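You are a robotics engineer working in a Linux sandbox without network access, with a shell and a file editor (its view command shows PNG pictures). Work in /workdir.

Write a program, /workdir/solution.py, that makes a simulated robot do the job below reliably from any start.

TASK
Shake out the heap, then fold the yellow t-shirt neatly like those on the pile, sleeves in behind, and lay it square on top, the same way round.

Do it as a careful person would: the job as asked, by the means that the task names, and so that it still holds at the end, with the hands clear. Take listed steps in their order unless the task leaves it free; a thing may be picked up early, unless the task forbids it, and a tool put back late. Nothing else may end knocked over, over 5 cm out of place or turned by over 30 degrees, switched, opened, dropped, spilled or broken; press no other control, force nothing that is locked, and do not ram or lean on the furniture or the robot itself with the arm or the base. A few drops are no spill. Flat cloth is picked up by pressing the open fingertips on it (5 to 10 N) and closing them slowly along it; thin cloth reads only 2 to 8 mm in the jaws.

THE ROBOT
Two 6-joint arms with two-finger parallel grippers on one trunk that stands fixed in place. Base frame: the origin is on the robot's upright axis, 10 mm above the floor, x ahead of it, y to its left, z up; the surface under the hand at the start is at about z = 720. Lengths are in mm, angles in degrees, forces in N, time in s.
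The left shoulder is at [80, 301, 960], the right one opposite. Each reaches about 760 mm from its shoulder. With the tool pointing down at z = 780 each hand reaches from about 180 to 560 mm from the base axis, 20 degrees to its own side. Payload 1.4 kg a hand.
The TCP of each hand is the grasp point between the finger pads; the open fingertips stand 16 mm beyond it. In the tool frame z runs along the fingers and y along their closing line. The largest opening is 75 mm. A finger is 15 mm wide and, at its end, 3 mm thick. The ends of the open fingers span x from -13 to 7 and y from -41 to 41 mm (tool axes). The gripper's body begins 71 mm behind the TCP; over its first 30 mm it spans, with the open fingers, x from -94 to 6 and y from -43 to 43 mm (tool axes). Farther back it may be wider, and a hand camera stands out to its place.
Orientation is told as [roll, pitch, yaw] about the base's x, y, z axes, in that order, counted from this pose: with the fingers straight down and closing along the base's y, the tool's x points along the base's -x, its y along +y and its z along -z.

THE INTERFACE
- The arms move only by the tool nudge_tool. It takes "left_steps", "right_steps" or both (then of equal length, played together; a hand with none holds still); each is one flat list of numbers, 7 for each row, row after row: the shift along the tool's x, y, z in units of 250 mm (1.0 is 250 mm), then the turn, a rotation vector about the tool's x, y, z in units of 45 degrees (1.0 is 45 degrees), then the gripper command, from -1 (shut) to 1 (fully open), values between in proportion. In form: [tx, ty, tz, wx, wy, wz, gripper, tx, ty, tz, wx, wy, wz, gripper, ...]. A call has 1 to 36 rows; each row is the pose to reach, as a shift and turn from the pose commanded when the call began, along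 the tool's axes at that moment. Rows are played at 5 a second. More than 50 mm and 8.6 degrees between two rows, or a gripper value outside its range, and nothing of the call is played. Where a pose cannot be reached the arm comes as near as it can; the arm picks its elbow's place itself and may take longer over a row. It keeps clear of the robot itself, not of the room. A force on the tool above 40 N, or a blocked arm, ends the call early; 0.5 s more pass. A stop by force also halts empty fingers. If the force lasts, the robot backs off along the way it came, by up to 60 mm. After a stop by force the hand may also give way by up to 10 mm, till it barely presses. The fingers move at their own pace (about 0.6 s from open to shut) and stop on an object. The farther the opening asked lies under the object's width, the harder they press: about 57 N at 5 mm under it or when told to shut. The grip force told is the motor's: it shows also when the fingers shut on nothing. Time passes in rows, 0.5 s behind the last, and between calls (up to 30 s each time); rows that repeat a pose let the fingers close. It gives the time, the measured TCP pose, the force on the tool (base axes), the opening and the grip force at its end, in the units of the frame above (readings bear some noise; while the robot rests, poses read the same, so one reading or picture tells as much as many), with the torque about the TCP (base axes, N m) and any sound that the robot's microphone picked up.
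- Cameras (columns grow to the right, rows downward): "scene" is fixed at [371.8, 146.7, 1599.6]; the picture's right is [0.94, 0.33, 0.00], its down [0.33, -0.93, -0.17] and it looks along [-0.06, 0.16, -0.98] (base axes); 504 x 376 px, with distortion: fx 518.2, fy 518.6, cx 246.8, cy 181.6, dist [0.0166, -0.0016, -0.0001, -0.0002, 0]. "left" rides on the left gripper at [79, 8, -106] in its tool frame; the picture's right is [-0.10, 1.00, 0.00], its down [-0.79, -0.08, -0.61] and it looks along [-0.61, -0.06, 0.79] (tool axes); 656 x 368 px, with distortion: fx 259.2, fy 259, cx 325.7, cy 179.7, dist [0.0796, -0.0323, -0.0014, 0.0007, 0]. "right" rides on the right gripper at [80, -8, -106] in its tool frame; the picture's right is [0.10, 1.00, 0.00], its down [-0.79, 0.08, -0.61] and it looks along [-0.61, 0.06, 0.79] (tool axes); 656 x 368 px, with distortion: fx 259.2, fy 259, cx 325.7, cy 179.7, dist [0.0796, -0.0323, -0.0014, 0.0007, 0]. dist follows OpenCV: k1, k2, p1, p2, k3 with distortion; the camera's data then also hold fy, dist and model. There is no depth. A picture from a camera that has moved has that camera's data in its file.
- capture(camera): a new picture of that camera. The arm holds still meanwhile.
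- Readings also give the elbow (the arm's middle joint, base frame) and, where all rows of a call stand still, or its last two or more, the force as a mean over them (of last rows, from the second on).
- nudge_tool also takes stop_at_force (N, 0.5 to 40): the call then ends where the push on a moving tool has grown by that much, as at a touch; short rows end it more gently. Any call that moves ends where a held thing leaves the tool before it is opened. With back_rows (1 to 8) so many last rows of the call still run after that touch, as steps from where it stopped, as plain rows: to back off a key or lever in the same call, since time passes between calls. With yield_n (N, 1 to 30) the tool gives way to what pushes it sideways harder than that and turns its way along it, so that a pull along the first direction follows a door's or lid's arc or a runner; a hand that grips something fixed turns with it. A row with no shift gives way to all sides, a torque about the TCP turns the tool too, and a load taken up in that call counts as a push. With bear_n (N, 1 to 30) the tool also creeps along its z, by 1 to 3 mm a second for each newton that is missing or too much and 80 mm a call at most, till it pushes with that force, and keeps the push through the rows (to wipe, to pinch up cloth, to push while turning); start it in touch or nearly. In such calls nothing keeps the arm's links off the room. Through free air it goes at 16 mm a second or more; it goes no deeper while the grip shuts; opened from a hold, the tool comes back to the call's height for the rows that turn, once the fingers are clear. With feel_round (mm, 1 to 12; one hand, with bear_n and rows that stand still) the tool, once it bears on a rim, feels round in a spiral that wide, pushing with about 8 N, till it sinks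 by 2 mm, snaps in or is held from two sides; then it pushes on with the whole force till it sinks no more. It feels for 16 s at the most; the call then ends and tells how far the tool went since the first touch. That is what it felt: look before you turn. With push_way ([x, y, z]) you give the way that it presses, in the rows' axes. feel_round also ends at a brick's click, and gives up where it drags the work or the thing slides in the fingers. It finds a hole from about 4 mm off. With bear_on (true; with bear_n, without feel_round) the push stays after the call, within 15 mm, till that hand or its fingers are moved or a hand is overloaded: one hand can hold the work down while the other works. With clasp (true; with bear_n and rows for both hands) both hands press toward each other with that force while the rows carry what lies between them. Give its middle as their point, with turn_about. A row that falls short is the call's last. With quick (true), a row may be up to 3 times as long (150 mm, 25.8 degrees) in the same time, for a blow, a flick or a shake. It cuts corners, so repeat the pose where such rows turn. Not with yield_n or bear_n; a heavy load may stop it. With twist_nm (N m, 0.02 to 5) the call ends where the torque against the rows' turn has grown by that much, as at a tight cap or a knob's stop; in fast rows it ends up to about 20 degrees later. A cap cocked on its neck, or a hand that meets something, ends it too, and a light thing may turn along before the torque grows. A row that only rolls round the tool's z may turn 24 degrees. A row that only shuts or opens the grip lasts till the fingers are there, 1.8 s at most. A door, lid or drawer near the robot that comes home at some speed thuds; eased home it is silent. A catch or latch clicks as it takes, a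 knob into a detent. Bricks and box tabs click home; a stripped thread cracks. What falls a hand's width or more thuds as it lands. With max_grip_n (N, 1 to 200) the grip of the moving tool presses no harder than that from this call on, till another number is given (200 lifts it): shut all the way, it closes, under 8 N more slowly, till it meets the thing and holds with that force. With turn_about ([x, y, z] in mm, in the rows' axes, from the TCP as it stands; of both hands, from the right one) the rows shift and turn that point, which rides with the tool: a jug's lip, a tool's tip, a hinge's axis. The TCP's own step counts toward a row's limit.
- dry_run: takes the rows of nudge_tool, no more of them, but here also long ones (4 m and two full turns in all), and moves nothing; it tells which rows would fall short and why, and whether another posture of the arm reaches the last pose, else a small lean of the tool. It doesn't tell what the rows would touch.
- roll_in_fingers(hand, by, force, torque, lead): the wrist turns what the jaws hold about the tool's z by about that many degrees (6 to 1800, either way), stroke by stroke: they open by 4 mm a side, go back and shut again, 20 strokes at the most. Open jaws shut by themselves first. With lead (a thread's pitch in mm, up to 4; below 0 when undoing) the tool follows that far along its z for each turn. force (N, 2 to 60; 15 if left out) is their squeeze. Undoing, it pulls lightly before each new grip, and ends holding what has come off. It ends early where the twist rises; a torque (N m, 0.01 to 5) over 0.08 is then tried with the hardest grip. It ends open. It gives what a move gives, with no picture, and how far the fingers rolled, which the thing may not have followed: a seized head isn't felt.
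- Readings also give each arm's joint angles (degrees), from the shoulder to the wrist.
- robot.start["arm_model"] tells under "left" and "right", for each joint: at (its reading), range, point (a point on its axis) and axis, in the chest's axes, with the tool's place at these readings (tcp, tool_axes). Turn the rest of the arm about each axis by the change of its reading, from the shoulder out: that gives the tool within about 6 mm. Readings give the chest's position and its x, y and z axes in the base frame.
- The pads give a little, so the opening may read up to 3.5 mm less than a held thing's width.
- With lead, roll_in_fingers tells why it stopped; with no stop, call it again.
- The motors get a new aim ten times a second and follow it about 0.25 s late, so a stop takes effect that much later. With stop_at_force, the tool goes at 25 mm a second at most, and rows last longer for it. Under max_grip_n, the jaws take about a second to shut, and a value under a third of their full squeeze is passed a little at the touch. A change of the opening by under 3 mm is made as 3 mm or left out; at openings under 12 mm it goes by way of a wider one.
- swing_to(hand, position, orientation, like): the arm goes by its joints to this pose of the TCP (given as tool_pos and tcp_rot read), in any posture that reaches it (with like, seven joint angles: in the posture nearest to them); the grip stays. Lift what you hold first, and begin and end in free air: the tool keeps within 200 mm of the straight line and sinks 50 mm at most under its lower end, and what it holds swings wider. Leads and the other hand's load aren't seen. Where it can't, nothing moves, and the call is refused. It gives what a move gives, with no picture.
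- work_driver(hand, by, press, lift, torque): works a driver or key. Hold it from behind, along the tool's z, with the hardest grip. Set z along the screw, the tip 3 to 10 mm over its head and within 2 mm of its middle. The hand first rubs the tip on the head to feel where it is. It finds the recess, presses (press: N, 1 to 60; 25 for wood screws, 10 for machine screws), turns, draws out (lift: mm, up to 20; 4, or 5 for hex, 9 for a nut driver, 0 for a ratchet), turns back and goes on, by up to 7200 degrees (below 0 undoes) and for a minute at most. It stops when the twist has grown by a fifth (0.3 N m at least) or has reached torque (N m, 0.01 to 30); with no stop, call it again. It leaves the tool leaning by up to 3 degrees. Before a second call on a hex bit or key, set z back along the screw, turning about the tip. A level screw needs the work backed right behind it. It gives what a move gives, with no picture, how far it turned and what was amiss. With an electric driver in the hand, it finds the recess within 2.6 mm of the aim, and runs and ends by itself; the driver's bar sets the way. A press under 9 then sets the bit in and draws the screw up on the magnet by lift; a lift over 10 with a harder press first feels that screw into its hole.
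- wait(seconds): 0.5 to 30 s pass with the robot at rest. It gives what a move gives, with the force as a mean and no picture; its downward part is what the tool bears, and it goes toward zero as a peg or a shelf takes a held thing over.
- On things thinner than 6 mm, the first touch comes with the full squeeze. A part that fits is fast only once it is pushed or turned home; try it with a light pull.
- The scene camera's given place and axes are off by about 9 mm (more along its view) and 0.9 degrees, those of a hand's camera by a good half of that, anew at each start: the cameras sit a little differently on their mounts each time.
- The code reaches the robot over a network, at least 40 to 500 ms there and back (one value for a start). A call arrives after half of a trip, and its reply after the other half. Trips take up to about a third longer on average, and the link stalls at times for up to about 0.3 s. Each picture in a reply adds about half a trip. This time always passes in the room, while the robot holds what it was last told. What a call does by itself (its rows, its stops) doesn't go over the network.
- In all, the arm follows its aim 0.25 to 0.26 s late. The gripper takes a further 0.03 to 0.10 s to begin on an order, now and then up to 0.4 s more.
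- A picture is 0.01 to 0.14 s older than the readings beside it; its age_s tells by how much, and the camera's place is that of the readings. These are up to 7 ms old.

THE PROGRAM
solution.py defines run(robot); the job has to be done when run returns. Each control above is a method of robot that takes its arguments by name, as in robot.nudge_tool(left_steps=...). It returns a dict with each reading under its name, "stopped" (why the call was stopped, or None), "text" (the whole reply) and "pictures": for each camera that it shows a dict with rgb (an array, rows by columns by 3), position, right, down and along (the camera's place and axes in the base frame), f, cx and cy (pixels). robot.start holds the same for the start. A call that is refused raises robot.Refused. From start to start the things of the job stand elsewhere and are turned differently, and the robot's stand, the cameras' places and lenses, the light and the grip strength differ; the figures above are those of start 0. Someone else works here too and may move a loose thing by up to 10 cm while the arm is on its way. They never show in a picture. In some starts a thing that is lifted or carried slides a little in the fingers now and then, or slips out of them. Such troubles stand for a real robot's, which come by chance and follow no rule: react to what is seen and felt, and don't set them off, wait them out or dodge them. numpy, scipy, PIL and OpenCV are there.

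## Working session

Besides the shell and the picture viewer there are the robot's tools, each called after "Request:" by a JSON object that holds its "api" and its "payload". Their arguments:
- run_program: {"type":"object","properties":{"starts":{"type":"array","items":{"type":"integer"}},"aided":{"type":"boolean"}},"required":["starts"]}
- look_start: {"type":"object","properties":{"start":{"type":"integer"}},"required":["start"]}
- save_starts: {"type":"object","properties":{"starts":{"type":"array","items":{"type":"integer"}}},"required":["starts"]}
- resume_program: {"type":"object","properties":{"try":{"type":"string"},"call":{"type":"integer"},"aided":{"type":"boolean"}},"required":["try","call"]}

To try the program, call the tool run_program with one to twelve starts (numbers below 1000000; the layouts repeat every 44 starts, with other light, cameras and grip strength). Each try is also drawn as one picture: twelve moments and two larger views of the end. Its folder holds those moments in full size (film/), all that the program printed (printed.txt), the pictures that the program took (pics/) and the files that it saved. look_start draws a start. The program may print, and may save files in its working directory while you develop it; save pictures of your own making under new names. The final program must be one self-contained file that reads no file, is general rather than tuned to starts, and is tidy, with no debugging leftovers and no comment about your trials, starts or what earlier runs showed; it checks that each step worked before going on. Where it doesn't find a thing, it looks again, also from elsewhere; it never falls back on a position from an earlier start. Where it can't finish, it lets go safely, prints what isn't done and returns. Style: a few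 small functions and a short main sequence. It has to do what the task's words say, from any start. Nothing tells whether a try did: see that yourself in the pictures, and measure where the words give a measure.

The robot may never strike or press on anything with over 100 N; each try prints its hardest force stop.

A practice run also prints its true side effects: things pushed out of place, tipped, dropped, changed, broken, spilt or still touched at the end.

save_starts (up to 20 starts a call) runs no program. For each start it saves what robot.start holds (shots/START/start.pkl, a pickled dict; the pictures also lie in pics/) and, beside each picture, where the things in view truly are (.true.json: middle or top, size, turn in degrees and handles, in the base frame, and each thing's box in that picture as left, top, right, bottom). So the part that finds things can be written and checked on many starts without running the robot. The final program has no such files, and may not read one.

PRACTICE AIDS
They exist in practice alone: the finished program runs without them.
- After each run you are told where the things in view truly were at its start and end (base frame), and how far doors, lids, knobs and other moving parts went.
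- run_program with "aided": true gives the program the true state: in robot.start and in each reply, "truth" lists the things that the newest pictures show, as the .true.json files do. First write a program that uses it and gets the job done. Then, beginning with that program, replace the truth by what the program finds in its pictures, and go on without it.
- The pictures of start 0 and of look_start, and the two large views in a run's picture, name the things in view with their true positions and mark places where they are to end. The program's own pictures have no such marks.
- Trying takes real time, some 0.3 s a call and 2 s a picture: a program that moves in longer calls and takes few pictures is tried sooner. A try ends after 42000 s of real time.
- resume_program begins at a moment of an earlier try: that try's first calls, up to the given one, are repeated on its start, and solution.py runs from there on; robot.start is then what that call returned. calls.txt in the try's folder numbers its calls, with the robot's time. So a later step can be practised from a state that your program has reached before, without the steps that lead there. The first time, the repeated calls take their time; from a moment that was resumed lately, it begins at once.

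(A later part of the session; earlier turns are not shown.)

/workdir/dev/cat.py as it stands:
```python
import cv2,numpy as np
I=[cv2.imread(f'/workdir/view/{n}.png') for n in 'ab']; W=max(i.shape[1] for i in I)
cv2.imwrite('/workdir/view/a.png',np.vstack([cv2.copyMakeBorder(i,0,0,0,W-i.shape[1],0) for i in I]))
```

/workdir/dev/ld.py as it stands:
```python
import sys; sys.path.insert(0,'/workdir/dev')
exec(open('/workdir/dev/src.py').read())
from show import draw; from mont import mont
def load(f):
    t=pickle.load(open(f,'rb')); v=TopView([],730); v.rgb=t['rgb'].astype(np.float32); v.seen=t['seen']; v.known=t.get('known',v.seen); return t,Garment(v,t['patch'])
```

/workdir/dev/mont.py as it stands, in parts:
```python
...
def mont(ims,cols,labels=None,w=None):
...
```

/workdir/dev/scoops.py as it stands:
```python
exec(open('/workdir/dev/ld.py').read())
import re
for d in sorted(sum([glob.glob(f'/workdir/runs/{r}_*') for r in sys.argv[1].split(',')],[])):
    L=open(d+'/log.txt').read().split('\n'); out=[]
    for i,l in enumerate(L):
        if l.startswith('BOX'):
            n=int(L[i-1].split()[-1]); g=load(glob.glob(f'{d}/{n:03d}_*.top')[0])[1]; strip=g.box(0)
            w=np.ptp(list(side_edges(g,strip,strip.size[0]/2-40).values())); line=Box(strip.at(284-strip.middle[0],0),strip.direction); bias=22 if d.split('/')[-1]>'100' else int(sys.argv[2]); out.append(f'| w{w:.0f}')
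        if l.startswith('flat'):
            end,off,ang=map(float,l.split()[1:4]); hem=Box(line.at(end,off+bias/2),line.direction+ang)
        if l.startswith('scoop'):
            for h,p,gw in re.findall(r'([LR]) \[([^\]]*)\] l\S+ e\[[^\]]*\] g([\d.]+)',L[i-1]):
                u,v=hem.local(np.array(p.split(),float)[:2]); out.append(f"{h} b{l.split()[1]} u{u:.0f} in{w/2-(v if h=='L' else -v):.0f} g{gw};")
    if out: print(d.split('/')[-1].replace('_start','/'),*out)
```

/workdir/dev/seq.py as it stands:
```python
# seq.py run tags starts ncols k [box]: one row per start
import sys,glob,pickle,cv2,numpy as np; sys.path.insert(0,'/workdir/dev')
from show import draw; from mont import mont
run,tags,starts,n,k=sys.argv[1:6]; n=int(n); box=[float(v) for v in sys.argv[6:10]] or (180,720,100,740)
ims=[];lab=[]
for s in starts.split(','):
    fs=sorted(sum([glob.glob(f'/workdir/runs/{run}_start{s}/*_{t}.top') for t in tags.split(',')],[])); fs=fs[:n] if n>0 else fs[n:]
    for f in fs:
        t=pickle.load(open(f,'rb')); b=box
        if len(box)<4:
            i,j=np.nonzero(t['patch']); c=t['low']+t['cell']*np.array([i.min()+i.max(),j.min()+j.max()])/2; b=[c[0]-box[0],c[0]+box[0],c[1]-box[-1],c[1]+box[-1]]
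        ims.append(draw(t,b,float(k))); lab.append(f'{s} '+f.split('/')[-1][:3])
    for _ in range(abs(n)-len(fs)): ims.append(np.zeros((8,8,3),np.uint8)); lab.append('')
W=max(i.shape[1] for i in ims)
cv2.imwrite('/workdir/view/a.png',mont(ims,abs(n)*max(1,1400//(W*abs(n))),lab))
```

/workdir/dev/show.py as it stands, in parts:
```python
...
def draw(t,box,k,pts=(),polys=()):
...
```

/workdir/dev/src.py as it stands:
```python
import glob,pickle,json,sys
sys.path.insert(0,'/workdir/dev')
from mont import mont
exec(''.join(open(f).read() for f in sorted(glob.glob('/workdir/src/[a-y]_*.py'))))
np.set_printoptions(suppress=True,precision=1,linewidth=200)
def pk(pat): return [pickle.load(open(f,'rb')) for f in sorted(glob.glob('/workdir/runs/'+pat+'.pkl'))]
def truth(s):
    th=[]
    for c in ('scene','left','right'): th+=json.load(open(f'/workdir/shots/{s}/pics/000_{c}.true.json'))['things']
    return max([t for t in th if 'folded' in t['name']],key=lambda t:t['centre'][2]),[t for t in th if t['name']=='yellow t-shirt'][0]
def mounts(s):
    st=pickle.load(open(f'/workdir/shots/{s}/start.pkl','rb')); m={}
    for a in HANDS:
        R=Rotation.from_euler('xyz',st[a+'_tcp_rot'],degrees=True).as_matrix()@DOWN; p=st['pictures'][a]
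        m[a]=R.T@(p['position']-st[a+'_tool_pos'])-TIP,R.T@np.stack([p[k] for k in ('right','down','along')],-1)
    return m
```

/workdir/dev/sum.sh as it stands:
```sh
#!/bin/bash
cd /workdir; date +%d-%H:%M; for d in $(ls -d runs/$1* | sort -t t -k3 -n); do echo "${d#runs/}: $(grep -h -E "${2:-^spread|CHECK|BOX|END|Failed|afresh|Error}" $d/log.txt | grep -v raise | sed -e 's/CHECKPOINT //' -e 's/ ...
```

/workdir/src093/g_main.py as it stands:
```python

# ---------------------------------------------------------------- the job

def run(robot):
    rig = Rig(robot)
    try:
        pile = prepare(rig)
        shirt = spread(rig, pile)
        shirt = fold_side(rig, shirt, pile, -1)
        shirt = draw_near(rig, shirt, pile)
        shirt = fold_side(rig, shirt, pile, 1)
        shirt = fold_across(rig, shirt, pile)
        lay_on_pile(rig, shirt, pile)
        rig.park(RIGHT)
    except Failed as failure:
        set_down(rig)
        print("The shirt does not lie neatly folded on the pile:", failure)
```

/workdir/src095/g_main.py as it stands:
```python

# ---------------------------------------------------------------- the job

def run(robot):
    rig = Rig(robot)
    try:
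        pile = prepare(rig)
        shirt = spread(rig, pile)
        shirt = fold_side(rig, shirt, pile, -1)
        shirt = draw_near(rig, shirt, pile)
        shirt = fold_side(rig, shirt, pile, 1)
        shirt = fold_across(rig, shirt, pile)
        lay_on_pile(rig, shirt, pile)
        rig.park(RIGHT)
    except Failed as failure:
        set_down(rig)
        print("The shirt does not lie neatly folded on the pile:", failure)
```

Request:
{"api": "run_program", "payload": {"starts": [108,109,110,111,112,113,114,147,179,180,184,187]}}

```text
start 108: the program ran to its end; ended at 469 s after 288 calls; force stops 0; side effects: none; picture: runs/108_start108/film.png
truly, at the start (base frame, mm): yellow t-shirt middle [433.0, 229.0, 753.0], its own corners (two of the hem, then the upper outer ends) [[436.0, 308.0, 723.0], [438.0, 235.0, 723.0], [331.0, 188.0, 722.0], [515.0, 276.0, 722.0]], the middle of its top edge [404.0, 147.0, 726.0], 20% lying open; folded yellow t-shirt middle [326.0, -130.0, 753.0], turned -107.0 degrees; folded yellow t-shirt middle [336.0, -132.0, 731.0], turned -110.0 degrees
truly, at the end (base frame, mm): yellow t-shirt middle [316.0, -121.0, 775.0], its own corners (two of the hem, then the upper outer ends) [[381.0, -133.0, 772.0], [369.0, -157.0, 771.0], [365.0, -90.0, 786.0], [309.0, -95.0, 772.0]], the middle of its top edge [425.0, -166.0, 765.0], 28% lying open; folded yellow t-shirt middle [326.0, -130.0, 753.0], turned -107.0 degrees; folded yellow t-shirt middle [336.0, -132.0, 731.0], turned -110.0 degrees

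start 109: the program ran to its end; ended at 455 s after 321 calls; force stops 0; side effects: none; picture: runs/108_start109/film.png
truly, at the start (base frame, mm): yellow t-shirt middle [376.0, 370.0, 770.0], its own corners (two of the hem, then the upper outer ends) [[389.0, 292.0, 740.0], [372.0, 362.0, 740.0], [468.0, 430.0, 739.0], [306.0, 307.0, 739.0]], the middle of its top edge [388.0, 455.0, 743.0], 20% lying open; folded yellow t-shirt middle [332.0, 49.0, 770.0], turned -115.0 degrees; folded yellow t-shirt middle [341.0, 53.0, 748.0], turned -117.0 degrees
truly, at the end (base frame, mm): yellow t-shirt middle [323.0, 58.0, 793.0], its own corners (two of the hem, then the upper outer ends) [[393.0, 54.0, 791.0], [361.0, 14.0, 790.0], [393.0, 70.0, 800.0], [323.0, 64.0, 785.0]], the middle of its top edge [421.0, 6.0, 782.0], 29% lying open

start 110: the program ran to its end; ended at 582 s after 329 calls; force stops 0; side effects: none; picture: runs/108_start110/film.png
truly, at the start (base frame, mm): yellow t-shirt middle [445.0, 247.0, 765.0], its own corners (two of the hem, then the upper outer ends) [[453.0, 168.0, 734.0], [441.0, 239.0, 734.0], [541.0, 300.0, 734.0], [371.0, 189.0, 734.0]], the middle of its top edge [464.0, 331.0, 738.0], 20% lying open; folded yellow t-shirt middle [393.0, -97.0, 764.0], turned -76.0 degrees; folded yellow t-shirt middle [403.0, -84.0, 743.0], turned -79.0 degrees
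truly, at the end (base frame, mm): yellow t-shirt middle [380.0, -95.0, 788.0], its own corners (two of the hem, then the upper outer ends) [[457.0, -59.0, 790.0], [431.0, -92.0, 782.0], [400.0, -62.0, 799.0], [354.0, -64.0, 795.0]], the middle of its top edge [487.0, -69.0, 776.0], 28% lying open

start 111: the program ran to its end; ended at 496 s after 326 calls; force stops 0; side effects: none; picture: runs/108_start111/film.png
truly, at the start (base frame, mm): yellow t-shirt middle [415.0, 232.0, 764.0], its own corners (two of the hem, then the upper outer ends) [[411.0, 153.0, 734.0], [410.0, 225.0, 733.0], [518.0, 270.0, 733.0], [333.0, 186.0, 733.0]], the middle of its top edge [447.0, 313.0, 737.0], 20% lying open; folded yellow t-shirt middle [316.0, -179.0, 763.0], turned -86.0 degrees; folded yellow t-shirt middle [329.0, -168.0, 742.0], turned -88.0 degrees
truly, at the end (base frame, mm): yellow t-shirt middle [307.0, -176.0, 788.0], its own corners (two of the hem, then the upper outer ends) [[373.0, -161.0, 784.0], [355.0, -184.0, 782.0], [342.0, -134.0, 797.0], [298.0, -157.0, 792.0]], the middle of its top edge [427.0, -159.0, 775.0], 29% lying open; folded yellow t-shirt middle [317.0, -178.0, 763.0], turned -86.0 degrees; folded yellow t-shirt middle [329.0, -167.0, 742.0], turned -88.0 degrees

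start 112: the program ran to its end; ended at 458 s after 299 calls; force stops 0; side effects: none; picture: runs/108_start112/film.png
truly, at the start (base frame, mm): yellow t-shirt middle [453.0, 240.0, 758.0], its own corners (two of the hem, then the upper outer ends) [[456.0, 319.0, 728.0], [458.0, 247.0, 728.0], [352.0, 199.0, 727.0], [535.0, 288.0, 727.0]], the middle of its top edge [424.0, 159.0, 731.0], 20% lying open; folded yellow t-shirt middle [333.0, -144.0, 757.0], turned -81.0 degrees; folded yellow t-shirt middle [344.0, -132.0, 736.0], turned -84.0 degrees
truly, at the end (base frame, mm): yellow t-shirt middle [323.0, -144.0, 782.0], its own corners (two of the hem, then the upper outer ends) [[400.0, -112.0, 780.0], [386.0, -134.0, 778.0], [355.0, -104.0, 790.0], [302.0, -128.0, 782.0]], the middle of its top edge [426.0, -132.0, 769.0], 25% lying open; folded yellow t-shirt middle [333.0, -143.0, 757.0], turned -81.0 degrees; folded yellow t-shirt middle [344.0, -132.0, 736.0], turned -84.0 degrees

start 113: the program ran to its end; ended at 445 s after 282 calls; force stops 0; side effects: none; picture: runs/108_start113/film.png
truly, at the start (base frame, mm): yellow t-shirt middle [453.0, 330.0, 753.0], its own corners (two of the hem, then the upper outer ends) [[448.0, 409.0, 723.0], [458.0, 337.0, 723.0], [356.0, 279.0, 722.0], [530.0, 385.0, 722.0]], the middle of its top edge [432.0, 246.0, 726.0], 20% lying open; folded yellow t-shirt middle [395.0, 1.0, 752.0], turned -70.0 degrees; folded yellow t-shirt middle [403.0, 11.0, 731.0], turned -73.0 degrees
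truly, at the end (base frame, mm): yellow t-shirt middle [379.0, -7.0, 775.0], its own corners (two of the hem, then the upper outer ends) [[435.0, 24.0, 772.0], [431.0, -44.0, 779.0], [392.0, 22.0, 788.0], [374.0, 16.0, 780.0]], the middle of its top edge [488.0, 24.0, 765.0], 29% lying open

start 114: the program ran to its end; ended at 526 s after 312 calls; force stops 0; side effects: none; picture: runs/108_start114/film.png
truly, at the start (base frame, mm): yellow t-shirt middle [379.0, 334.0, 756.0], its own corners (two of the hem, then the upper outer ends) [[389.0, 255.0, 726.0], [375.0, 327.0, 726.0], [473.0, 390.0, 726.0], [306.0, 274.0, 726.0]], the middle of its top edge [395.0, 419.0, 730.0], 20% lying open; folded yellow t-shirt middle [328.0, -59.0, 756.0], turned -90.0 degrees; folded yellow t-shirt middle [338.0, -59.0, 735.0], turned -92.0 degrees
truly, at the end (base frame, mm): yellow t-shirt middle [308.0, -54.0, 779.0], its own corners (two of the hem, then the upper outer ends) [[374.0, -45.0, 779.0], [351.0, -62.0, 774.0], [335.0, -36.0, 781.0], [282.0, -16.0, 776.0]], the middle of its top edge [429.0, -62.0, 768.0], 30% lying open

start 147: the program ran to its end; ended at 593 s after 382 calls; force stops 0; side effects: none; picture: runs/108_start147/film.png
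truly, at the start (base frame, mm): yellow t-shirt middle [413.0, 278.0, 768.0], its own corners (two of the hem, then the upper outer ends) [[410.0, 357.0, 738.0], [418.0, 284.0, 738.0], [314.0, 230.0, 737.0], [491.0, 331.0, 737.0]], the middle of its top edge [389.0, 194.0, 741.0], 20% lying open; folded yellow t-shirt middle [303.0, -72.0, 768.0], turned -107.0 degrees; folded yellow t-shirt middle [313.0, -71.0, 746.0], turned -110.0 degrees; laundry basket middle [661.0, -35.0, 779.0], turned -92.0 degrees
truly, at the end (base frame, mm): yellow t-shirt middle [292.0, -63.0, 790.0], its own corners (two of the hem, then the upper outer ends) [[377.0, -64.0, 788.0], [349.0, -86.0, 786.0], [325.0, -38.0, 801.0], [280.0, -49.0, 790.0]], the middle of its top edge [399.0, -112.0, 780.0], 29% lying open

start 179: the program ran to its end; ended at 982 s after 556 calls; force stops 0; side effects: none; picture: runs/108_start179/film.png
truly, at the start (base frame, mm): yellow t-shirt middle [459.0, 178.0, 767.0], its own corners (two of the hem, then the upper outer ends) [[459.0, 257.0, 737.0], [464.0, 184.0, 737.0], [358.0, 134.0, 736.0], [539.0, 227.0, 736.0]], the middle of its top edge [431.0, 95.0, 740.0], 20% lying open; folded yellow t-shirt middle [391.0, -192.0, 766.0], turned -77.0 degrees; folded yellow t-shirt middle [401.0, -181.0, 745.0], turned -80.0 degrees
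truly, at the end (base frame, mm): yellow t-shirt middle [373.0, -191.0, 789.0], its own corners (two of the hem, then the upper outer ends) [[370.0, -148.0, 797.0], [414.0, -198.0, 789.0], [429.0, -156.0, 794.0], [366.0, -180.0, 796.0]], the middle of its top edge [488.0, -162.0, 778.0], 29% lying open; folded yellow t-shirt middle [391.0, -192.0, 766.0], turned -77.0 degrees; folded yellow t-shirt middle [401.0, -181.0, 745.0], turned -80.0 degrees

start 180: the program ran to its end; ended at 918 s after 622 calls; force stops 0; side effects: none; picture: runs/108_start180/film.png
truly, at the start (base frame, mm): yellow t-shirt middle [438.0, 285.0, 753.0], its own corners (two of the hem, then the upper outer ends) [[433.0, 364.0, 722.0], [442.0, 292.0, 722.0], [340.0, 235.0, 722.0], [514.0, 340.0, 722.0]], the middle of its top edge [416.0, 201.0, 726.0], 20% lying open; folded yellow t-shirt middle [342.0, -133.0, 752.0], turned -87.0 degrees; folded yellow t-shirt middle [353.0, -128.0, 731.0], turned -90.0 degrees
truly, at the end (base frame, mm): yellow t-shirt middle [311.0, -137.0, 780.0], its own corners (two of the hem, then the upper outer ends) [[298.0, -123.0, 764.0], [365.0, -186.0, 780.0], [291.0, -134.0, 787.0], [297.0, -70.0, 763.0]], the middle of its top edge [416.0, -112.0, 767.0], 26% lying open; folded yellow t-shirt middle [342.0, -131.0, 752.0], turned -87.0 degrees; folded yellow t-shirt middle [354.0, -126.0, 731.0], turned -89.0 degrees

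start 184: the program ran to its end; ended at 786 s after 504 calls; force stops 0; side effects: none; picture: runs/108_start184/film.png
truly, at the start (base frame, mm): yellow t-shirt middle [431.0, 269.0, 760.0], its own corners (two of the hem, then the upper outer ends) [[432.0, 348.0, 730.0], [436.0, 276.0, 730.0], [330.0, 226.0, 730.0], [512.0, 319.0, 730.0]], the middle of its top edge [404.0, 187.0, 733.0], 20% lying open; folded yellow t-shirt middle [322.0, -106.0, 760.0], turned -67.0 degrees; folded yellow t-shirt middle [329.0, -102.0, 738.0], turned -69.0 degrees
truly, at the end (base frame, mm): yellow t-shirt middle [299.0, -103.0, 784.0], its own corners (two of the hem, then the upper outer ends) [[358.0, -70.0, 780.0], [340.0, -146.0, 795.0], [329.0, -59.0, 783.0], [265.0, -61.0, 790.0]], the middle of its top edge [407.0, -73.0, 772.0], 29% lying open; folded yellow t-shirt middle [322.0, -106.0, 760.0], turned -66.0 degrees

start 187: the program ran to its end; ended at 418 s after 281 calls; force stops 0; side effects: none; picture: runs/108_start187/film.png
truly, at the start (base frame, mm): yellow t-shirt middle [403.0, 302.0, 760.0], its own corners (two of the hem, then the upper outer ends) [[399.0, 381.0, 729.0], [408.0, 309.0, 729.0], [305.0, 253.0, 729.0], [480.0, 357.0, 729.0]], the middle of its top edge [381.0, 218.0, 733.0], 20% lying open; folded yellow t-shirt middle [312.0, -91.0, 759.0], turned -94.0 degrees; folded yellow t-shirt middle [322.0, -91.0, 738.0], turned -97.0 degrees; laundry basket middle [651.0, 4.0, 770.0], turned -94.0 degrees
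truly, at the end (base frame, mm): yellow t-shirt middle [299.0, -85.0, 782.0], its own corners (two of the hem, then the upper outer ends) [[366.0, -68.0, 780.0], [331.0, -123.0, 786.0], [345.0, -65.0, 779.0], [297.0, -57.0, 789.0]], the middle of its top edge [409.0, -90.0, 771.0], 29% lying open
```

```bash
cd /workdir && W=75 dev/sum.sh 108 'VAR|^neat|^END|afresh|again:|Error|TimeUp|^spread|^scoop|^The|^first' | cut -c1-700 | head -40; python3 dev/neat.py 108 end 6; python3 dev/stereo.py 108 end 6 | head -14; python3 dev/cat.py
```

```text
05-11:37
108_start108: spread [232. 472.] -1 [420, 428];neat [1. 4.] [-14. -13.] [14. 5.] 120 0.05;scoop 42 8.6 8.4;first 32 138;END [-0.3 3. ] 0;neat [7. 5.] [-16. -12.] [8. 4.] 125 0.06;
108_start109: spread [218. 462.] -2 [417, 411];neat [2. 4.] [-8. -4.] [12. 6.] 113 0.06;scoop 43 8.4 7.3;first 33 135;END [-2.2 1.6] 1;neat [-1. 11.] [-5. -7.] [9. 3.] 109 0.06;
108_start110: spread [229. 447.] 0 [422, 428];neat [-0. 13.] [-17. 1.] [12. 8.] 122 0.06;scoop 46 7.5 8.4;first 10 133;END [0.3 2.8] 3;neat [-5. 14.] [-19. -1.] [ 8. 10.] 117 0.06;
108_start111: spread [232. 423.] 3 [428, 430];neat [11. 7.] [-18. 7.] [12. 6.] 131 0.07;scoop 45 6.7 6.4;first 45 147;END [ 6.2 -1.3] 3;neat [ 4. 13.] [-22. 8.] [7. 4.] 128 0.06;
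108_start112: spread [228. 449.] 5 [424, 428];neat [-12. 1.] [-20. -1.] [9. 5.] 118 0.08;scoop 42 4.9 5.9;scoop 50 6.6;first 20 121;END [0.2 1.2] 0;neat [-4. -3.] [-27. -3.] [7. 5.] 129 0.05;
108_start113: spread [231. 461.] 2 [429, 430];neat [6. 6.] [-16. -4.] [11. 5.] 125 0.06;scoop 44 7.0 8.0;first 10 139;END [-7.1 -4.6] 1;neat [3. 6.] [-10. -2.] [10. 4.] 113 0.05;
108_start114: spread [232. 435.] 5 [425, 424];neat [ 6. 12.] [-19. 7.] [13. 7.] 130 0.06;scoop 50 7.8 8.3;first 27 143;END [-5.7 3. ] 1;neat [8. 9.] [-17. 5.] [13. 5.] 130 0.06;
108_start147: spread [228. 480.] -2 [421, 431];neat [2. 5.] [-24. -5.] [16. 6.] 132 0.06;scoop 42 8.8 6.3;first 64 140;END [-0.3 1.4] 2;neat [2. 8.] [-19. -13.] [13. 5.] 126 0.06;
108_start179: spread [228. 463.] 0 [412, 416];neat [5. 5.] [-11. 1.] [12. 7.] 114 0.06;scoop 45 8.0 7.0;first 10 137;END [-4.5 2.4] 1;neat [4. 4.] [-8. -1.] [9. 4.] 110 0.11;trying again: the folded shirt is not smooth;spread [229. 511.] -13 [409, 401];neat [15. 9.] [-7. 9.] [11. 6.] 113 0.05;scoop 46 6.4 4.8;scoop 54 8.6;first 10 142;END [-5.1 1.1] -1;neat [11. 3.] [-2. 2.] [12. 4.] 110 0.07;
108_start180: spread [223. 447.] 1 [424, 426];neat [7. 9.] [-13. 13.] [13. 6.] 123 0.08;scoop 42 5.9 8.0;first 39 142;END [-8.3 2.2] 5;neat [11. 5.] [-7. 7.] [10. 7.] 123 0.11;trying again: the cloth was not caught;starting afresh: the cloth was not caught;trying again: the garment could not be seen whole;starting afresh: the cloth was not caught;trying again: the garment could not be seen whole;starting afresh: the cloth was not caught;trying again: the garment could not be seen whole;starting afresh: the cloth was not caught;trying again: the garment could not be seen whole;starting afresh: the cloth was not caught;trying again: the garment could not be seen whole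;starting afresh: the clot
108_start184: starting afresh: stopped in row 11 (right hand): the arm was blocked; the c;spread [230. 438.] 2 [416, 420];neat [ 6. 13.] [-12. -7.] [11. 7.] 121 0.06;scoop 49 8.0 8.0;first 34 140;END [-4.3 8.4] -2;neat [-0. 17.] [-15. -7.] [8. 6.] 117 0.05;
108_start187: spread [230. 439.] 2 [417, 420];neat [ 1. 10.] [-10. -9.] [11. 10.] 118 0.04;scoop 48 9.2 7.6;first 43 136;END [-3.5 1.9] 2;neat [4. 9.] [-9. -6.] [11. 5.] 114 0.07;
108/108 end h[16, 26, 32, 34] u[-114, 120] v[-92, 103] 234x195 fill 0.88
108/109 end h[14, 22, 28, 38] u[-114, 116] v[-96, 100] 230x196 fill 0.91
108/110 end h[10, 20, 26, 30] u[-106, 117] v[-107, 99] 223x206 fill 0.85
108/111 end h[8, 16, 22, 26] u[-109, 117] v[-99, 100] 226x199 fill 0.86
108/112 end h[16, 26, 32, 66] u[-107, 112] v[-93, 92] 219x185 fill 0.91
108/113 end h[14, 24, 30, 32] u[-117, 116] v[-103, 88] 233x191 fill 0.91
108/114 end h[10, 20, 30, 74] u[-124, 123] v[-96, 99] 247x195 fill 0.82
108/147 end h[16, 24, 30, 74] u[-114, 123] v[-96, 102] 237x198 fill 0.87
108/179 end h[12, 18, 24, 66] u[-120, 120] v[-95, 98] 240x193 fill 0.91
108/180 end h[12, 22, 36, 42] u[-130, 102] v[-103, 96] 232x199 fill 0.81
108/184 end h[12, 18, 22, 28] u[-114, 107] v[-95, 113] 221x208 fill 0.85
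108/187 end h[18, 26, 34, 74] u[-118, 114] v[-97, 98] 232x195 fill 0.90
```

View /workdir/view/a.png

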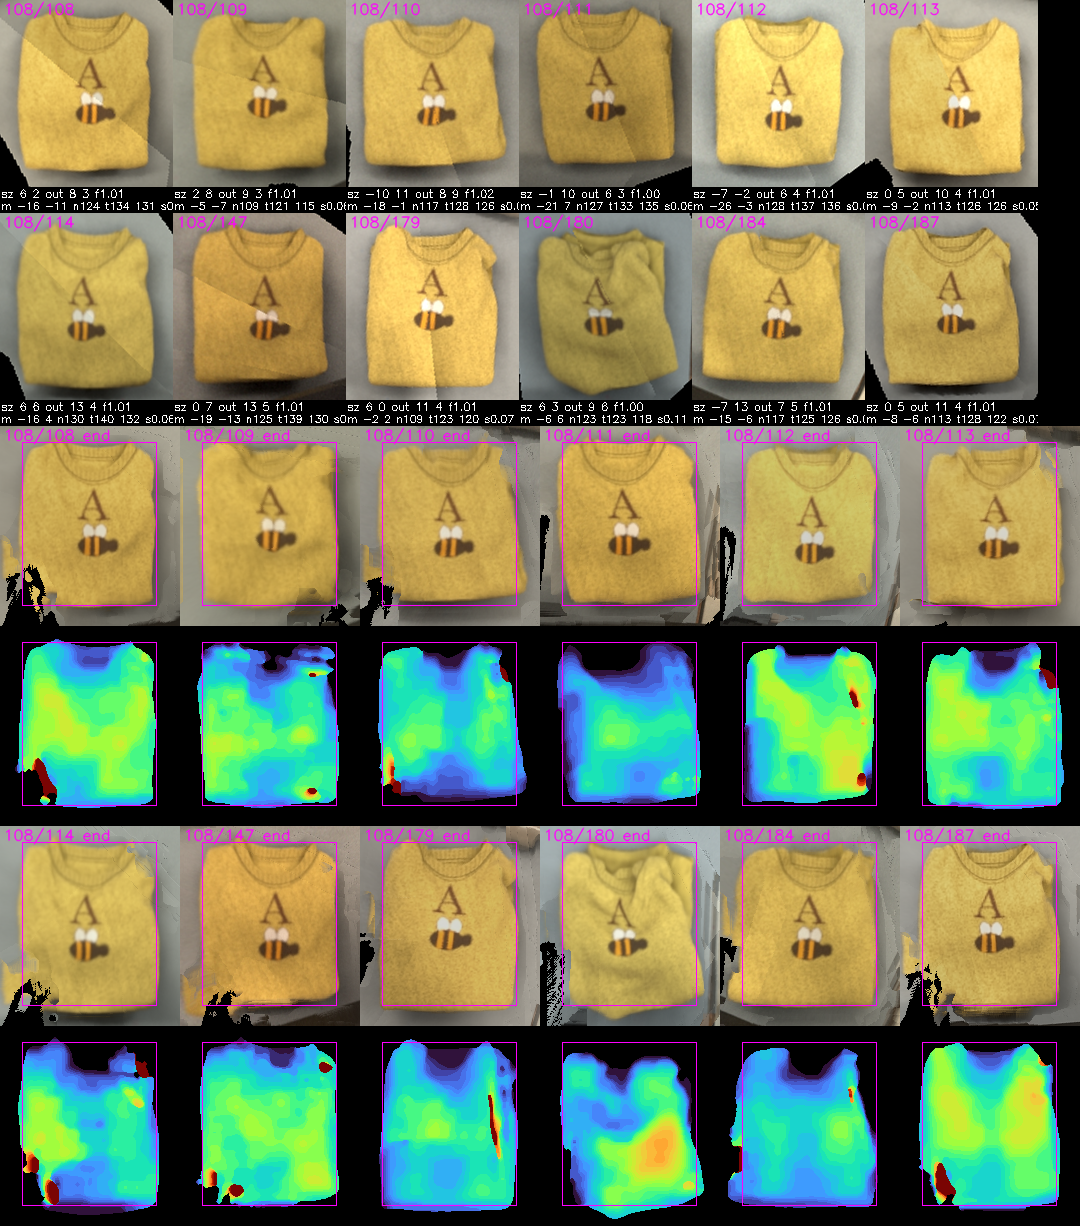

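```bash
cd /workdir
grep -h '^pile' runs/108_start{179,180}/log.txt runs/102_start{136,143}/log.txt runs/101_start103/log.txt | cut -c1-60; for s in 108_start180 108_start179 102_start143 101_start103; do grep -A7 -m1 '^END' runs/$s/log.txt | cut -c1-100 | tail -6; done; grep -B5 -A3 'afresh' runs/108_start184/log.txt | cut -c1-260 | head -12; python3 - <<'E'
exec(open('dev/ld.py').read())
ims=[];lab=[]
for s,tag,k in ((179,'across',0),(179,'end',0),(180,'sides',-1),(180,'across',0),(112,'across',0)):
    t,g=load(sorted(glob.glob(f'runs/108_start{s}/*_{tag}.top'))[k]); c=g.points.mean(0); ims.append(draw(t,[c[0]-215,c[0]+215,c[1]-140,c[1]+140],1.3)); lab.append(f'{s} {tag}')
cv2.imwrite('view/b.png',mont(ims,5,lab))
E
python3 dev/seq.py 108 spread 184 10 4.6; python3 dev/cat.py; python3 dev/scoops.py 108 17 | head -12
```

```text
pile [ 386.4 -198. ] 12 [212.2 180.8] 41 [-33.7  -2.9]
pile [ 386.7 -198.1] 12 [207.4 178.2] 44 [-33.2   1. ]
pile [ 386.1 -197.8] 12 [207.3 178.6] 44 [-33.1  -1.3]
pile [ 312.  -135.1] 3 [213.8 177.9] 34 [-36.3  -2.8]
pile [ 313.9 -135.3] 3 [209.5 176. ] 46 [-36.   -0.6]
pile [ 314.2 -135.2] 3 [214.1 179.3] 45 [-34.3  -0.8]
pile [ 315.8 -134.9] 3 [209.4 176.2] 45 [-35.9  -1.1]
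pile [306.5 -89.3] -4 [214.  177.9] 43 [-34.6  -1.2]
pile [307.3 -89.6] -5 [211.8 176.7] 37 [-35.2  -3.2]
pile [307.1 -89.7] -4 [211.  176.3] 37 [-33.2  -0.9]
pile [291.1 -67. ] -18 [214.  179.6] 34 [-32.9   1. ]
pile [292.5 -67. ] -18 [212.9 176.9] 43 [-34.3   0.5]
pile [293.1 -67.3] -18 [213.8 177.1] 43 [-34.9   0.6]
[266 t=408 w=2237] R [ 309 -139  102] l1 e[ 5 -3  3] g31.5 
[267 t=414 w=2301] R [ 303 -139   64] l-0 e[-1 -3 -2] g0.0 
[268 t=419 w=2357] R [ 309 -137   64] l-1 e[-1 -1 -2] g0.0 
[269 t=423 w=2396] R [ 318 -136   64] l-1 e[-2  0 -2] g0.0 
trying again: the cloth was not caught
[270 t=425 w=2405] L [229 639 222] l10 e[-1 -1  1] g49.7 R [ 319 -136   64] l-0 e[-1 -1 -2] g50.4 
[275 t=453 w=2366] R [ 377 -202   98] l0 e[ 0 -2  1] g32.6 
[276 t=458 w=2420] R [ 375 -202   61] l-1 e[-2 -2 -4] g1.9 
[277 t=461 w=2442] R [ 375 -201  434] l39 e[-2 -1 -3] g1.9 
trying again: the folded shirt is not smooth
[278 t=462 w=2448] L [229 642 221] l10 e[-1  2 -1] g74.6 
[280 t=468 w=2489] R [350 257  82] l41 e[2 2 5] g1.9 
[271 t=428 w=2134] R [299 -90  93] l0 e[ 2 -2  3] g32.0 
[272 t=433 w=2191] R [296 -91  54] l-0 e[-2 -2 -3] g1.9 
[273 t=436 w=2214] R [298 -91 433] l39 e[ 0 -2 -4] g1.9 
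trying again: the folded shirt is not smooth
[274 t=437 w=2221] L [228 641 220] l10 e[-2  1 -2] g74.9 
[276 t=442 w=2253] R [348 257  81] l40 e[0 2 4] g1.9 
[273 t=390 w=2067] R [284 -64  99] l0 e[1 0 3] g32.0 
[274 t=396 w=2120] R [281 -66  60] l-0 e[-2 -2 -3] g0.0 
[275 t=400 w=2164] R [287 -68  60] l-0 e[-1 -2 -3] g2.2 
[276 t=402 w=2186] R [288 -69 435] l39 e[-1 -3 -1] g2.2 
trying again: the folded shirt is not smooth
[277 t=403 w=2193] L [229 642 219] l10 e[-1  2 -2] g74.9 
[212 t=315 w=1536] L [466 259 342] l-18 e[-1 -4 -5] g74.9 
[213] survey spread area 96328 print 0.000 
CHECKPOINT spread 213
ends [246. 276.] [616. 458.] False
[214 t=319 w=1539] L [621 466  60] l21 e[ 5  8 11] g27.6 R [249 275  61] l31 e[ 3 -1 11] g28.0 stopped in row 11 (right hand): the arm was blocked; the commanded pose is now the measured one
starting afresh: stopped in row 11 (right hand): the arm was blocked; the commanded pose is now the measured one
[217 t=322 w=1541] L [619 465  60] l20 e[-2  0 -4] g50.0 R [251 274  64] l31 e[ 1 -1 -2] g50.0 
[218 t=324 w=1542] L [226 640 221] l10 e[-4  0 -1] g74.9 
[220 t=328 w=1544] R [ 293 -482  240] l10 e[ 3 -3 -2] g74.9 
108/108 | w166 L b42 u-25 in35 g8.6; R b42 u-17 in29 g8.4;
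108/109 | w171 L b43 u-28 in42 g8.4; R b43 u-23 in30 g7.3;
108/110 | w166 L b46 u-33 in39 g7.5; R b46 u-23 in31 g8.4;
108/111 | w166 L b45 u-22 in42 g6.7; R b45 u-14 in24 g6.4;
108/112 | w164 L b42 u-34 in36 g4.9; R b42 u-41 in31 g5.9; L b50 u-35 in45 g6.6;
108/113 | w170 L b44 u-29 in43 g7.0; R b44 u-17 in29 g8.0;
108/114 | w166 L b50 u-29 in44 g7.8; R b50 u-20 in20 g8.3;
108/147 | w168 L b42 u-25 in45 g8.8; R b42 u-22 in24 g6.3;
108/179 | w160 L b45 u-17 in37 g8.0; R b45 u-11 in26 g7.0; | w146 L b46 u-16 in29 g6.4; R b46 u-8 in14 g4.8; R b54 u-6 in23 g8.6;
108/180 | w176 L b42 u-25 in37 g5.9; R b42 u-16 in37 g8.0;
108/184 | w164 L b49 u-20 in42 g8.0; R b49 u-6 in26 g8.0;
108/187 | w162 L b48 u-28 in41 g9.2; R b48 u-19 in26 g7.6;
```

View /workdir/view/a.png

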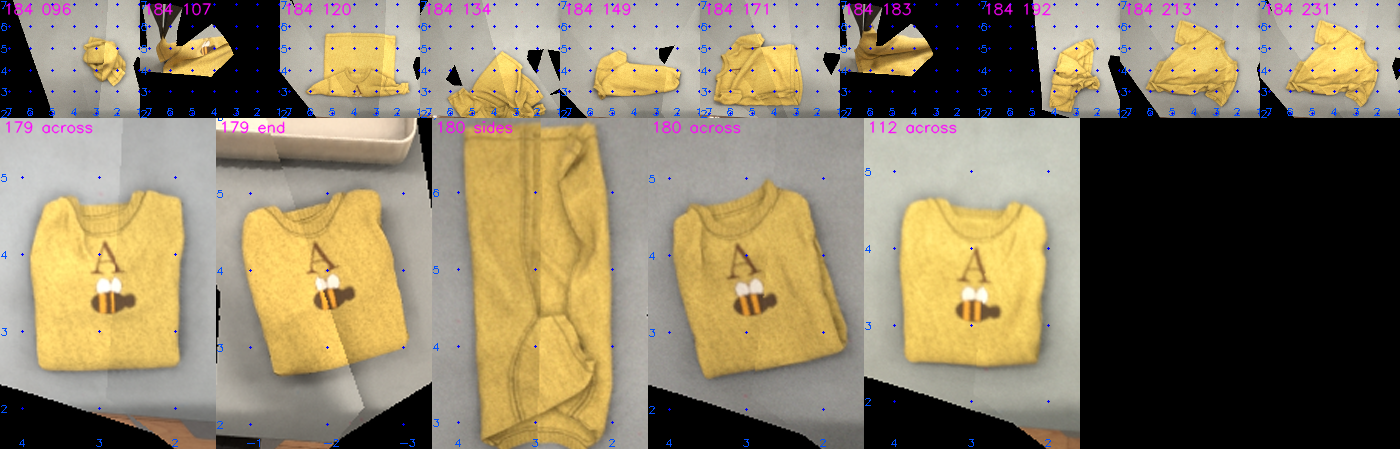

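```bash
cd /workdir; wc -l src/*; cat src/g_main.py
```

```text
  120 src/a_geometry.py
  143 src/b_vision.py
  173 src/c_rig.py
  154 src/d_calibrate.py
  304 src/e_spread.py
  247 src/f_fold.py
   29 src/g_main.py
 1170 total


# ---------------------------------------------------------------- the job

def fold_and_stack(rig):
    stage(rig, 'spread')  # DEV
    shirt = spread(rig)
    stage(rig, 'right')  # DEV
    shirt = fold_side(rig, shirt, -1)
    shirt = draw_near(rig, shirt)
    stage(rig, 'sides')  # DEV
    shirt = fold_side(rig, shirt, 1)
    stage(rig, 'across'); print('BOX', shirt.box(0).size.round())  # DEV
    fold_across(rig, shirt)
    stage(rig, 'across')  # DEV
    lay_on_pile(rig, *persist(rig, 2, take_packet))
    stage(rig, 'end')  # DEV
    pat(rig)
    check_stacked(rig)


def run(robot):
    rig = Rig(robot)
    try:
        persist(rig, 3, prepare)
        persist(rig, 9, fold_and_stack)
    except Failed as failure:
        print("The shirt does not lie neatly folded on the pile:", failure)
    set_down(rig)
```

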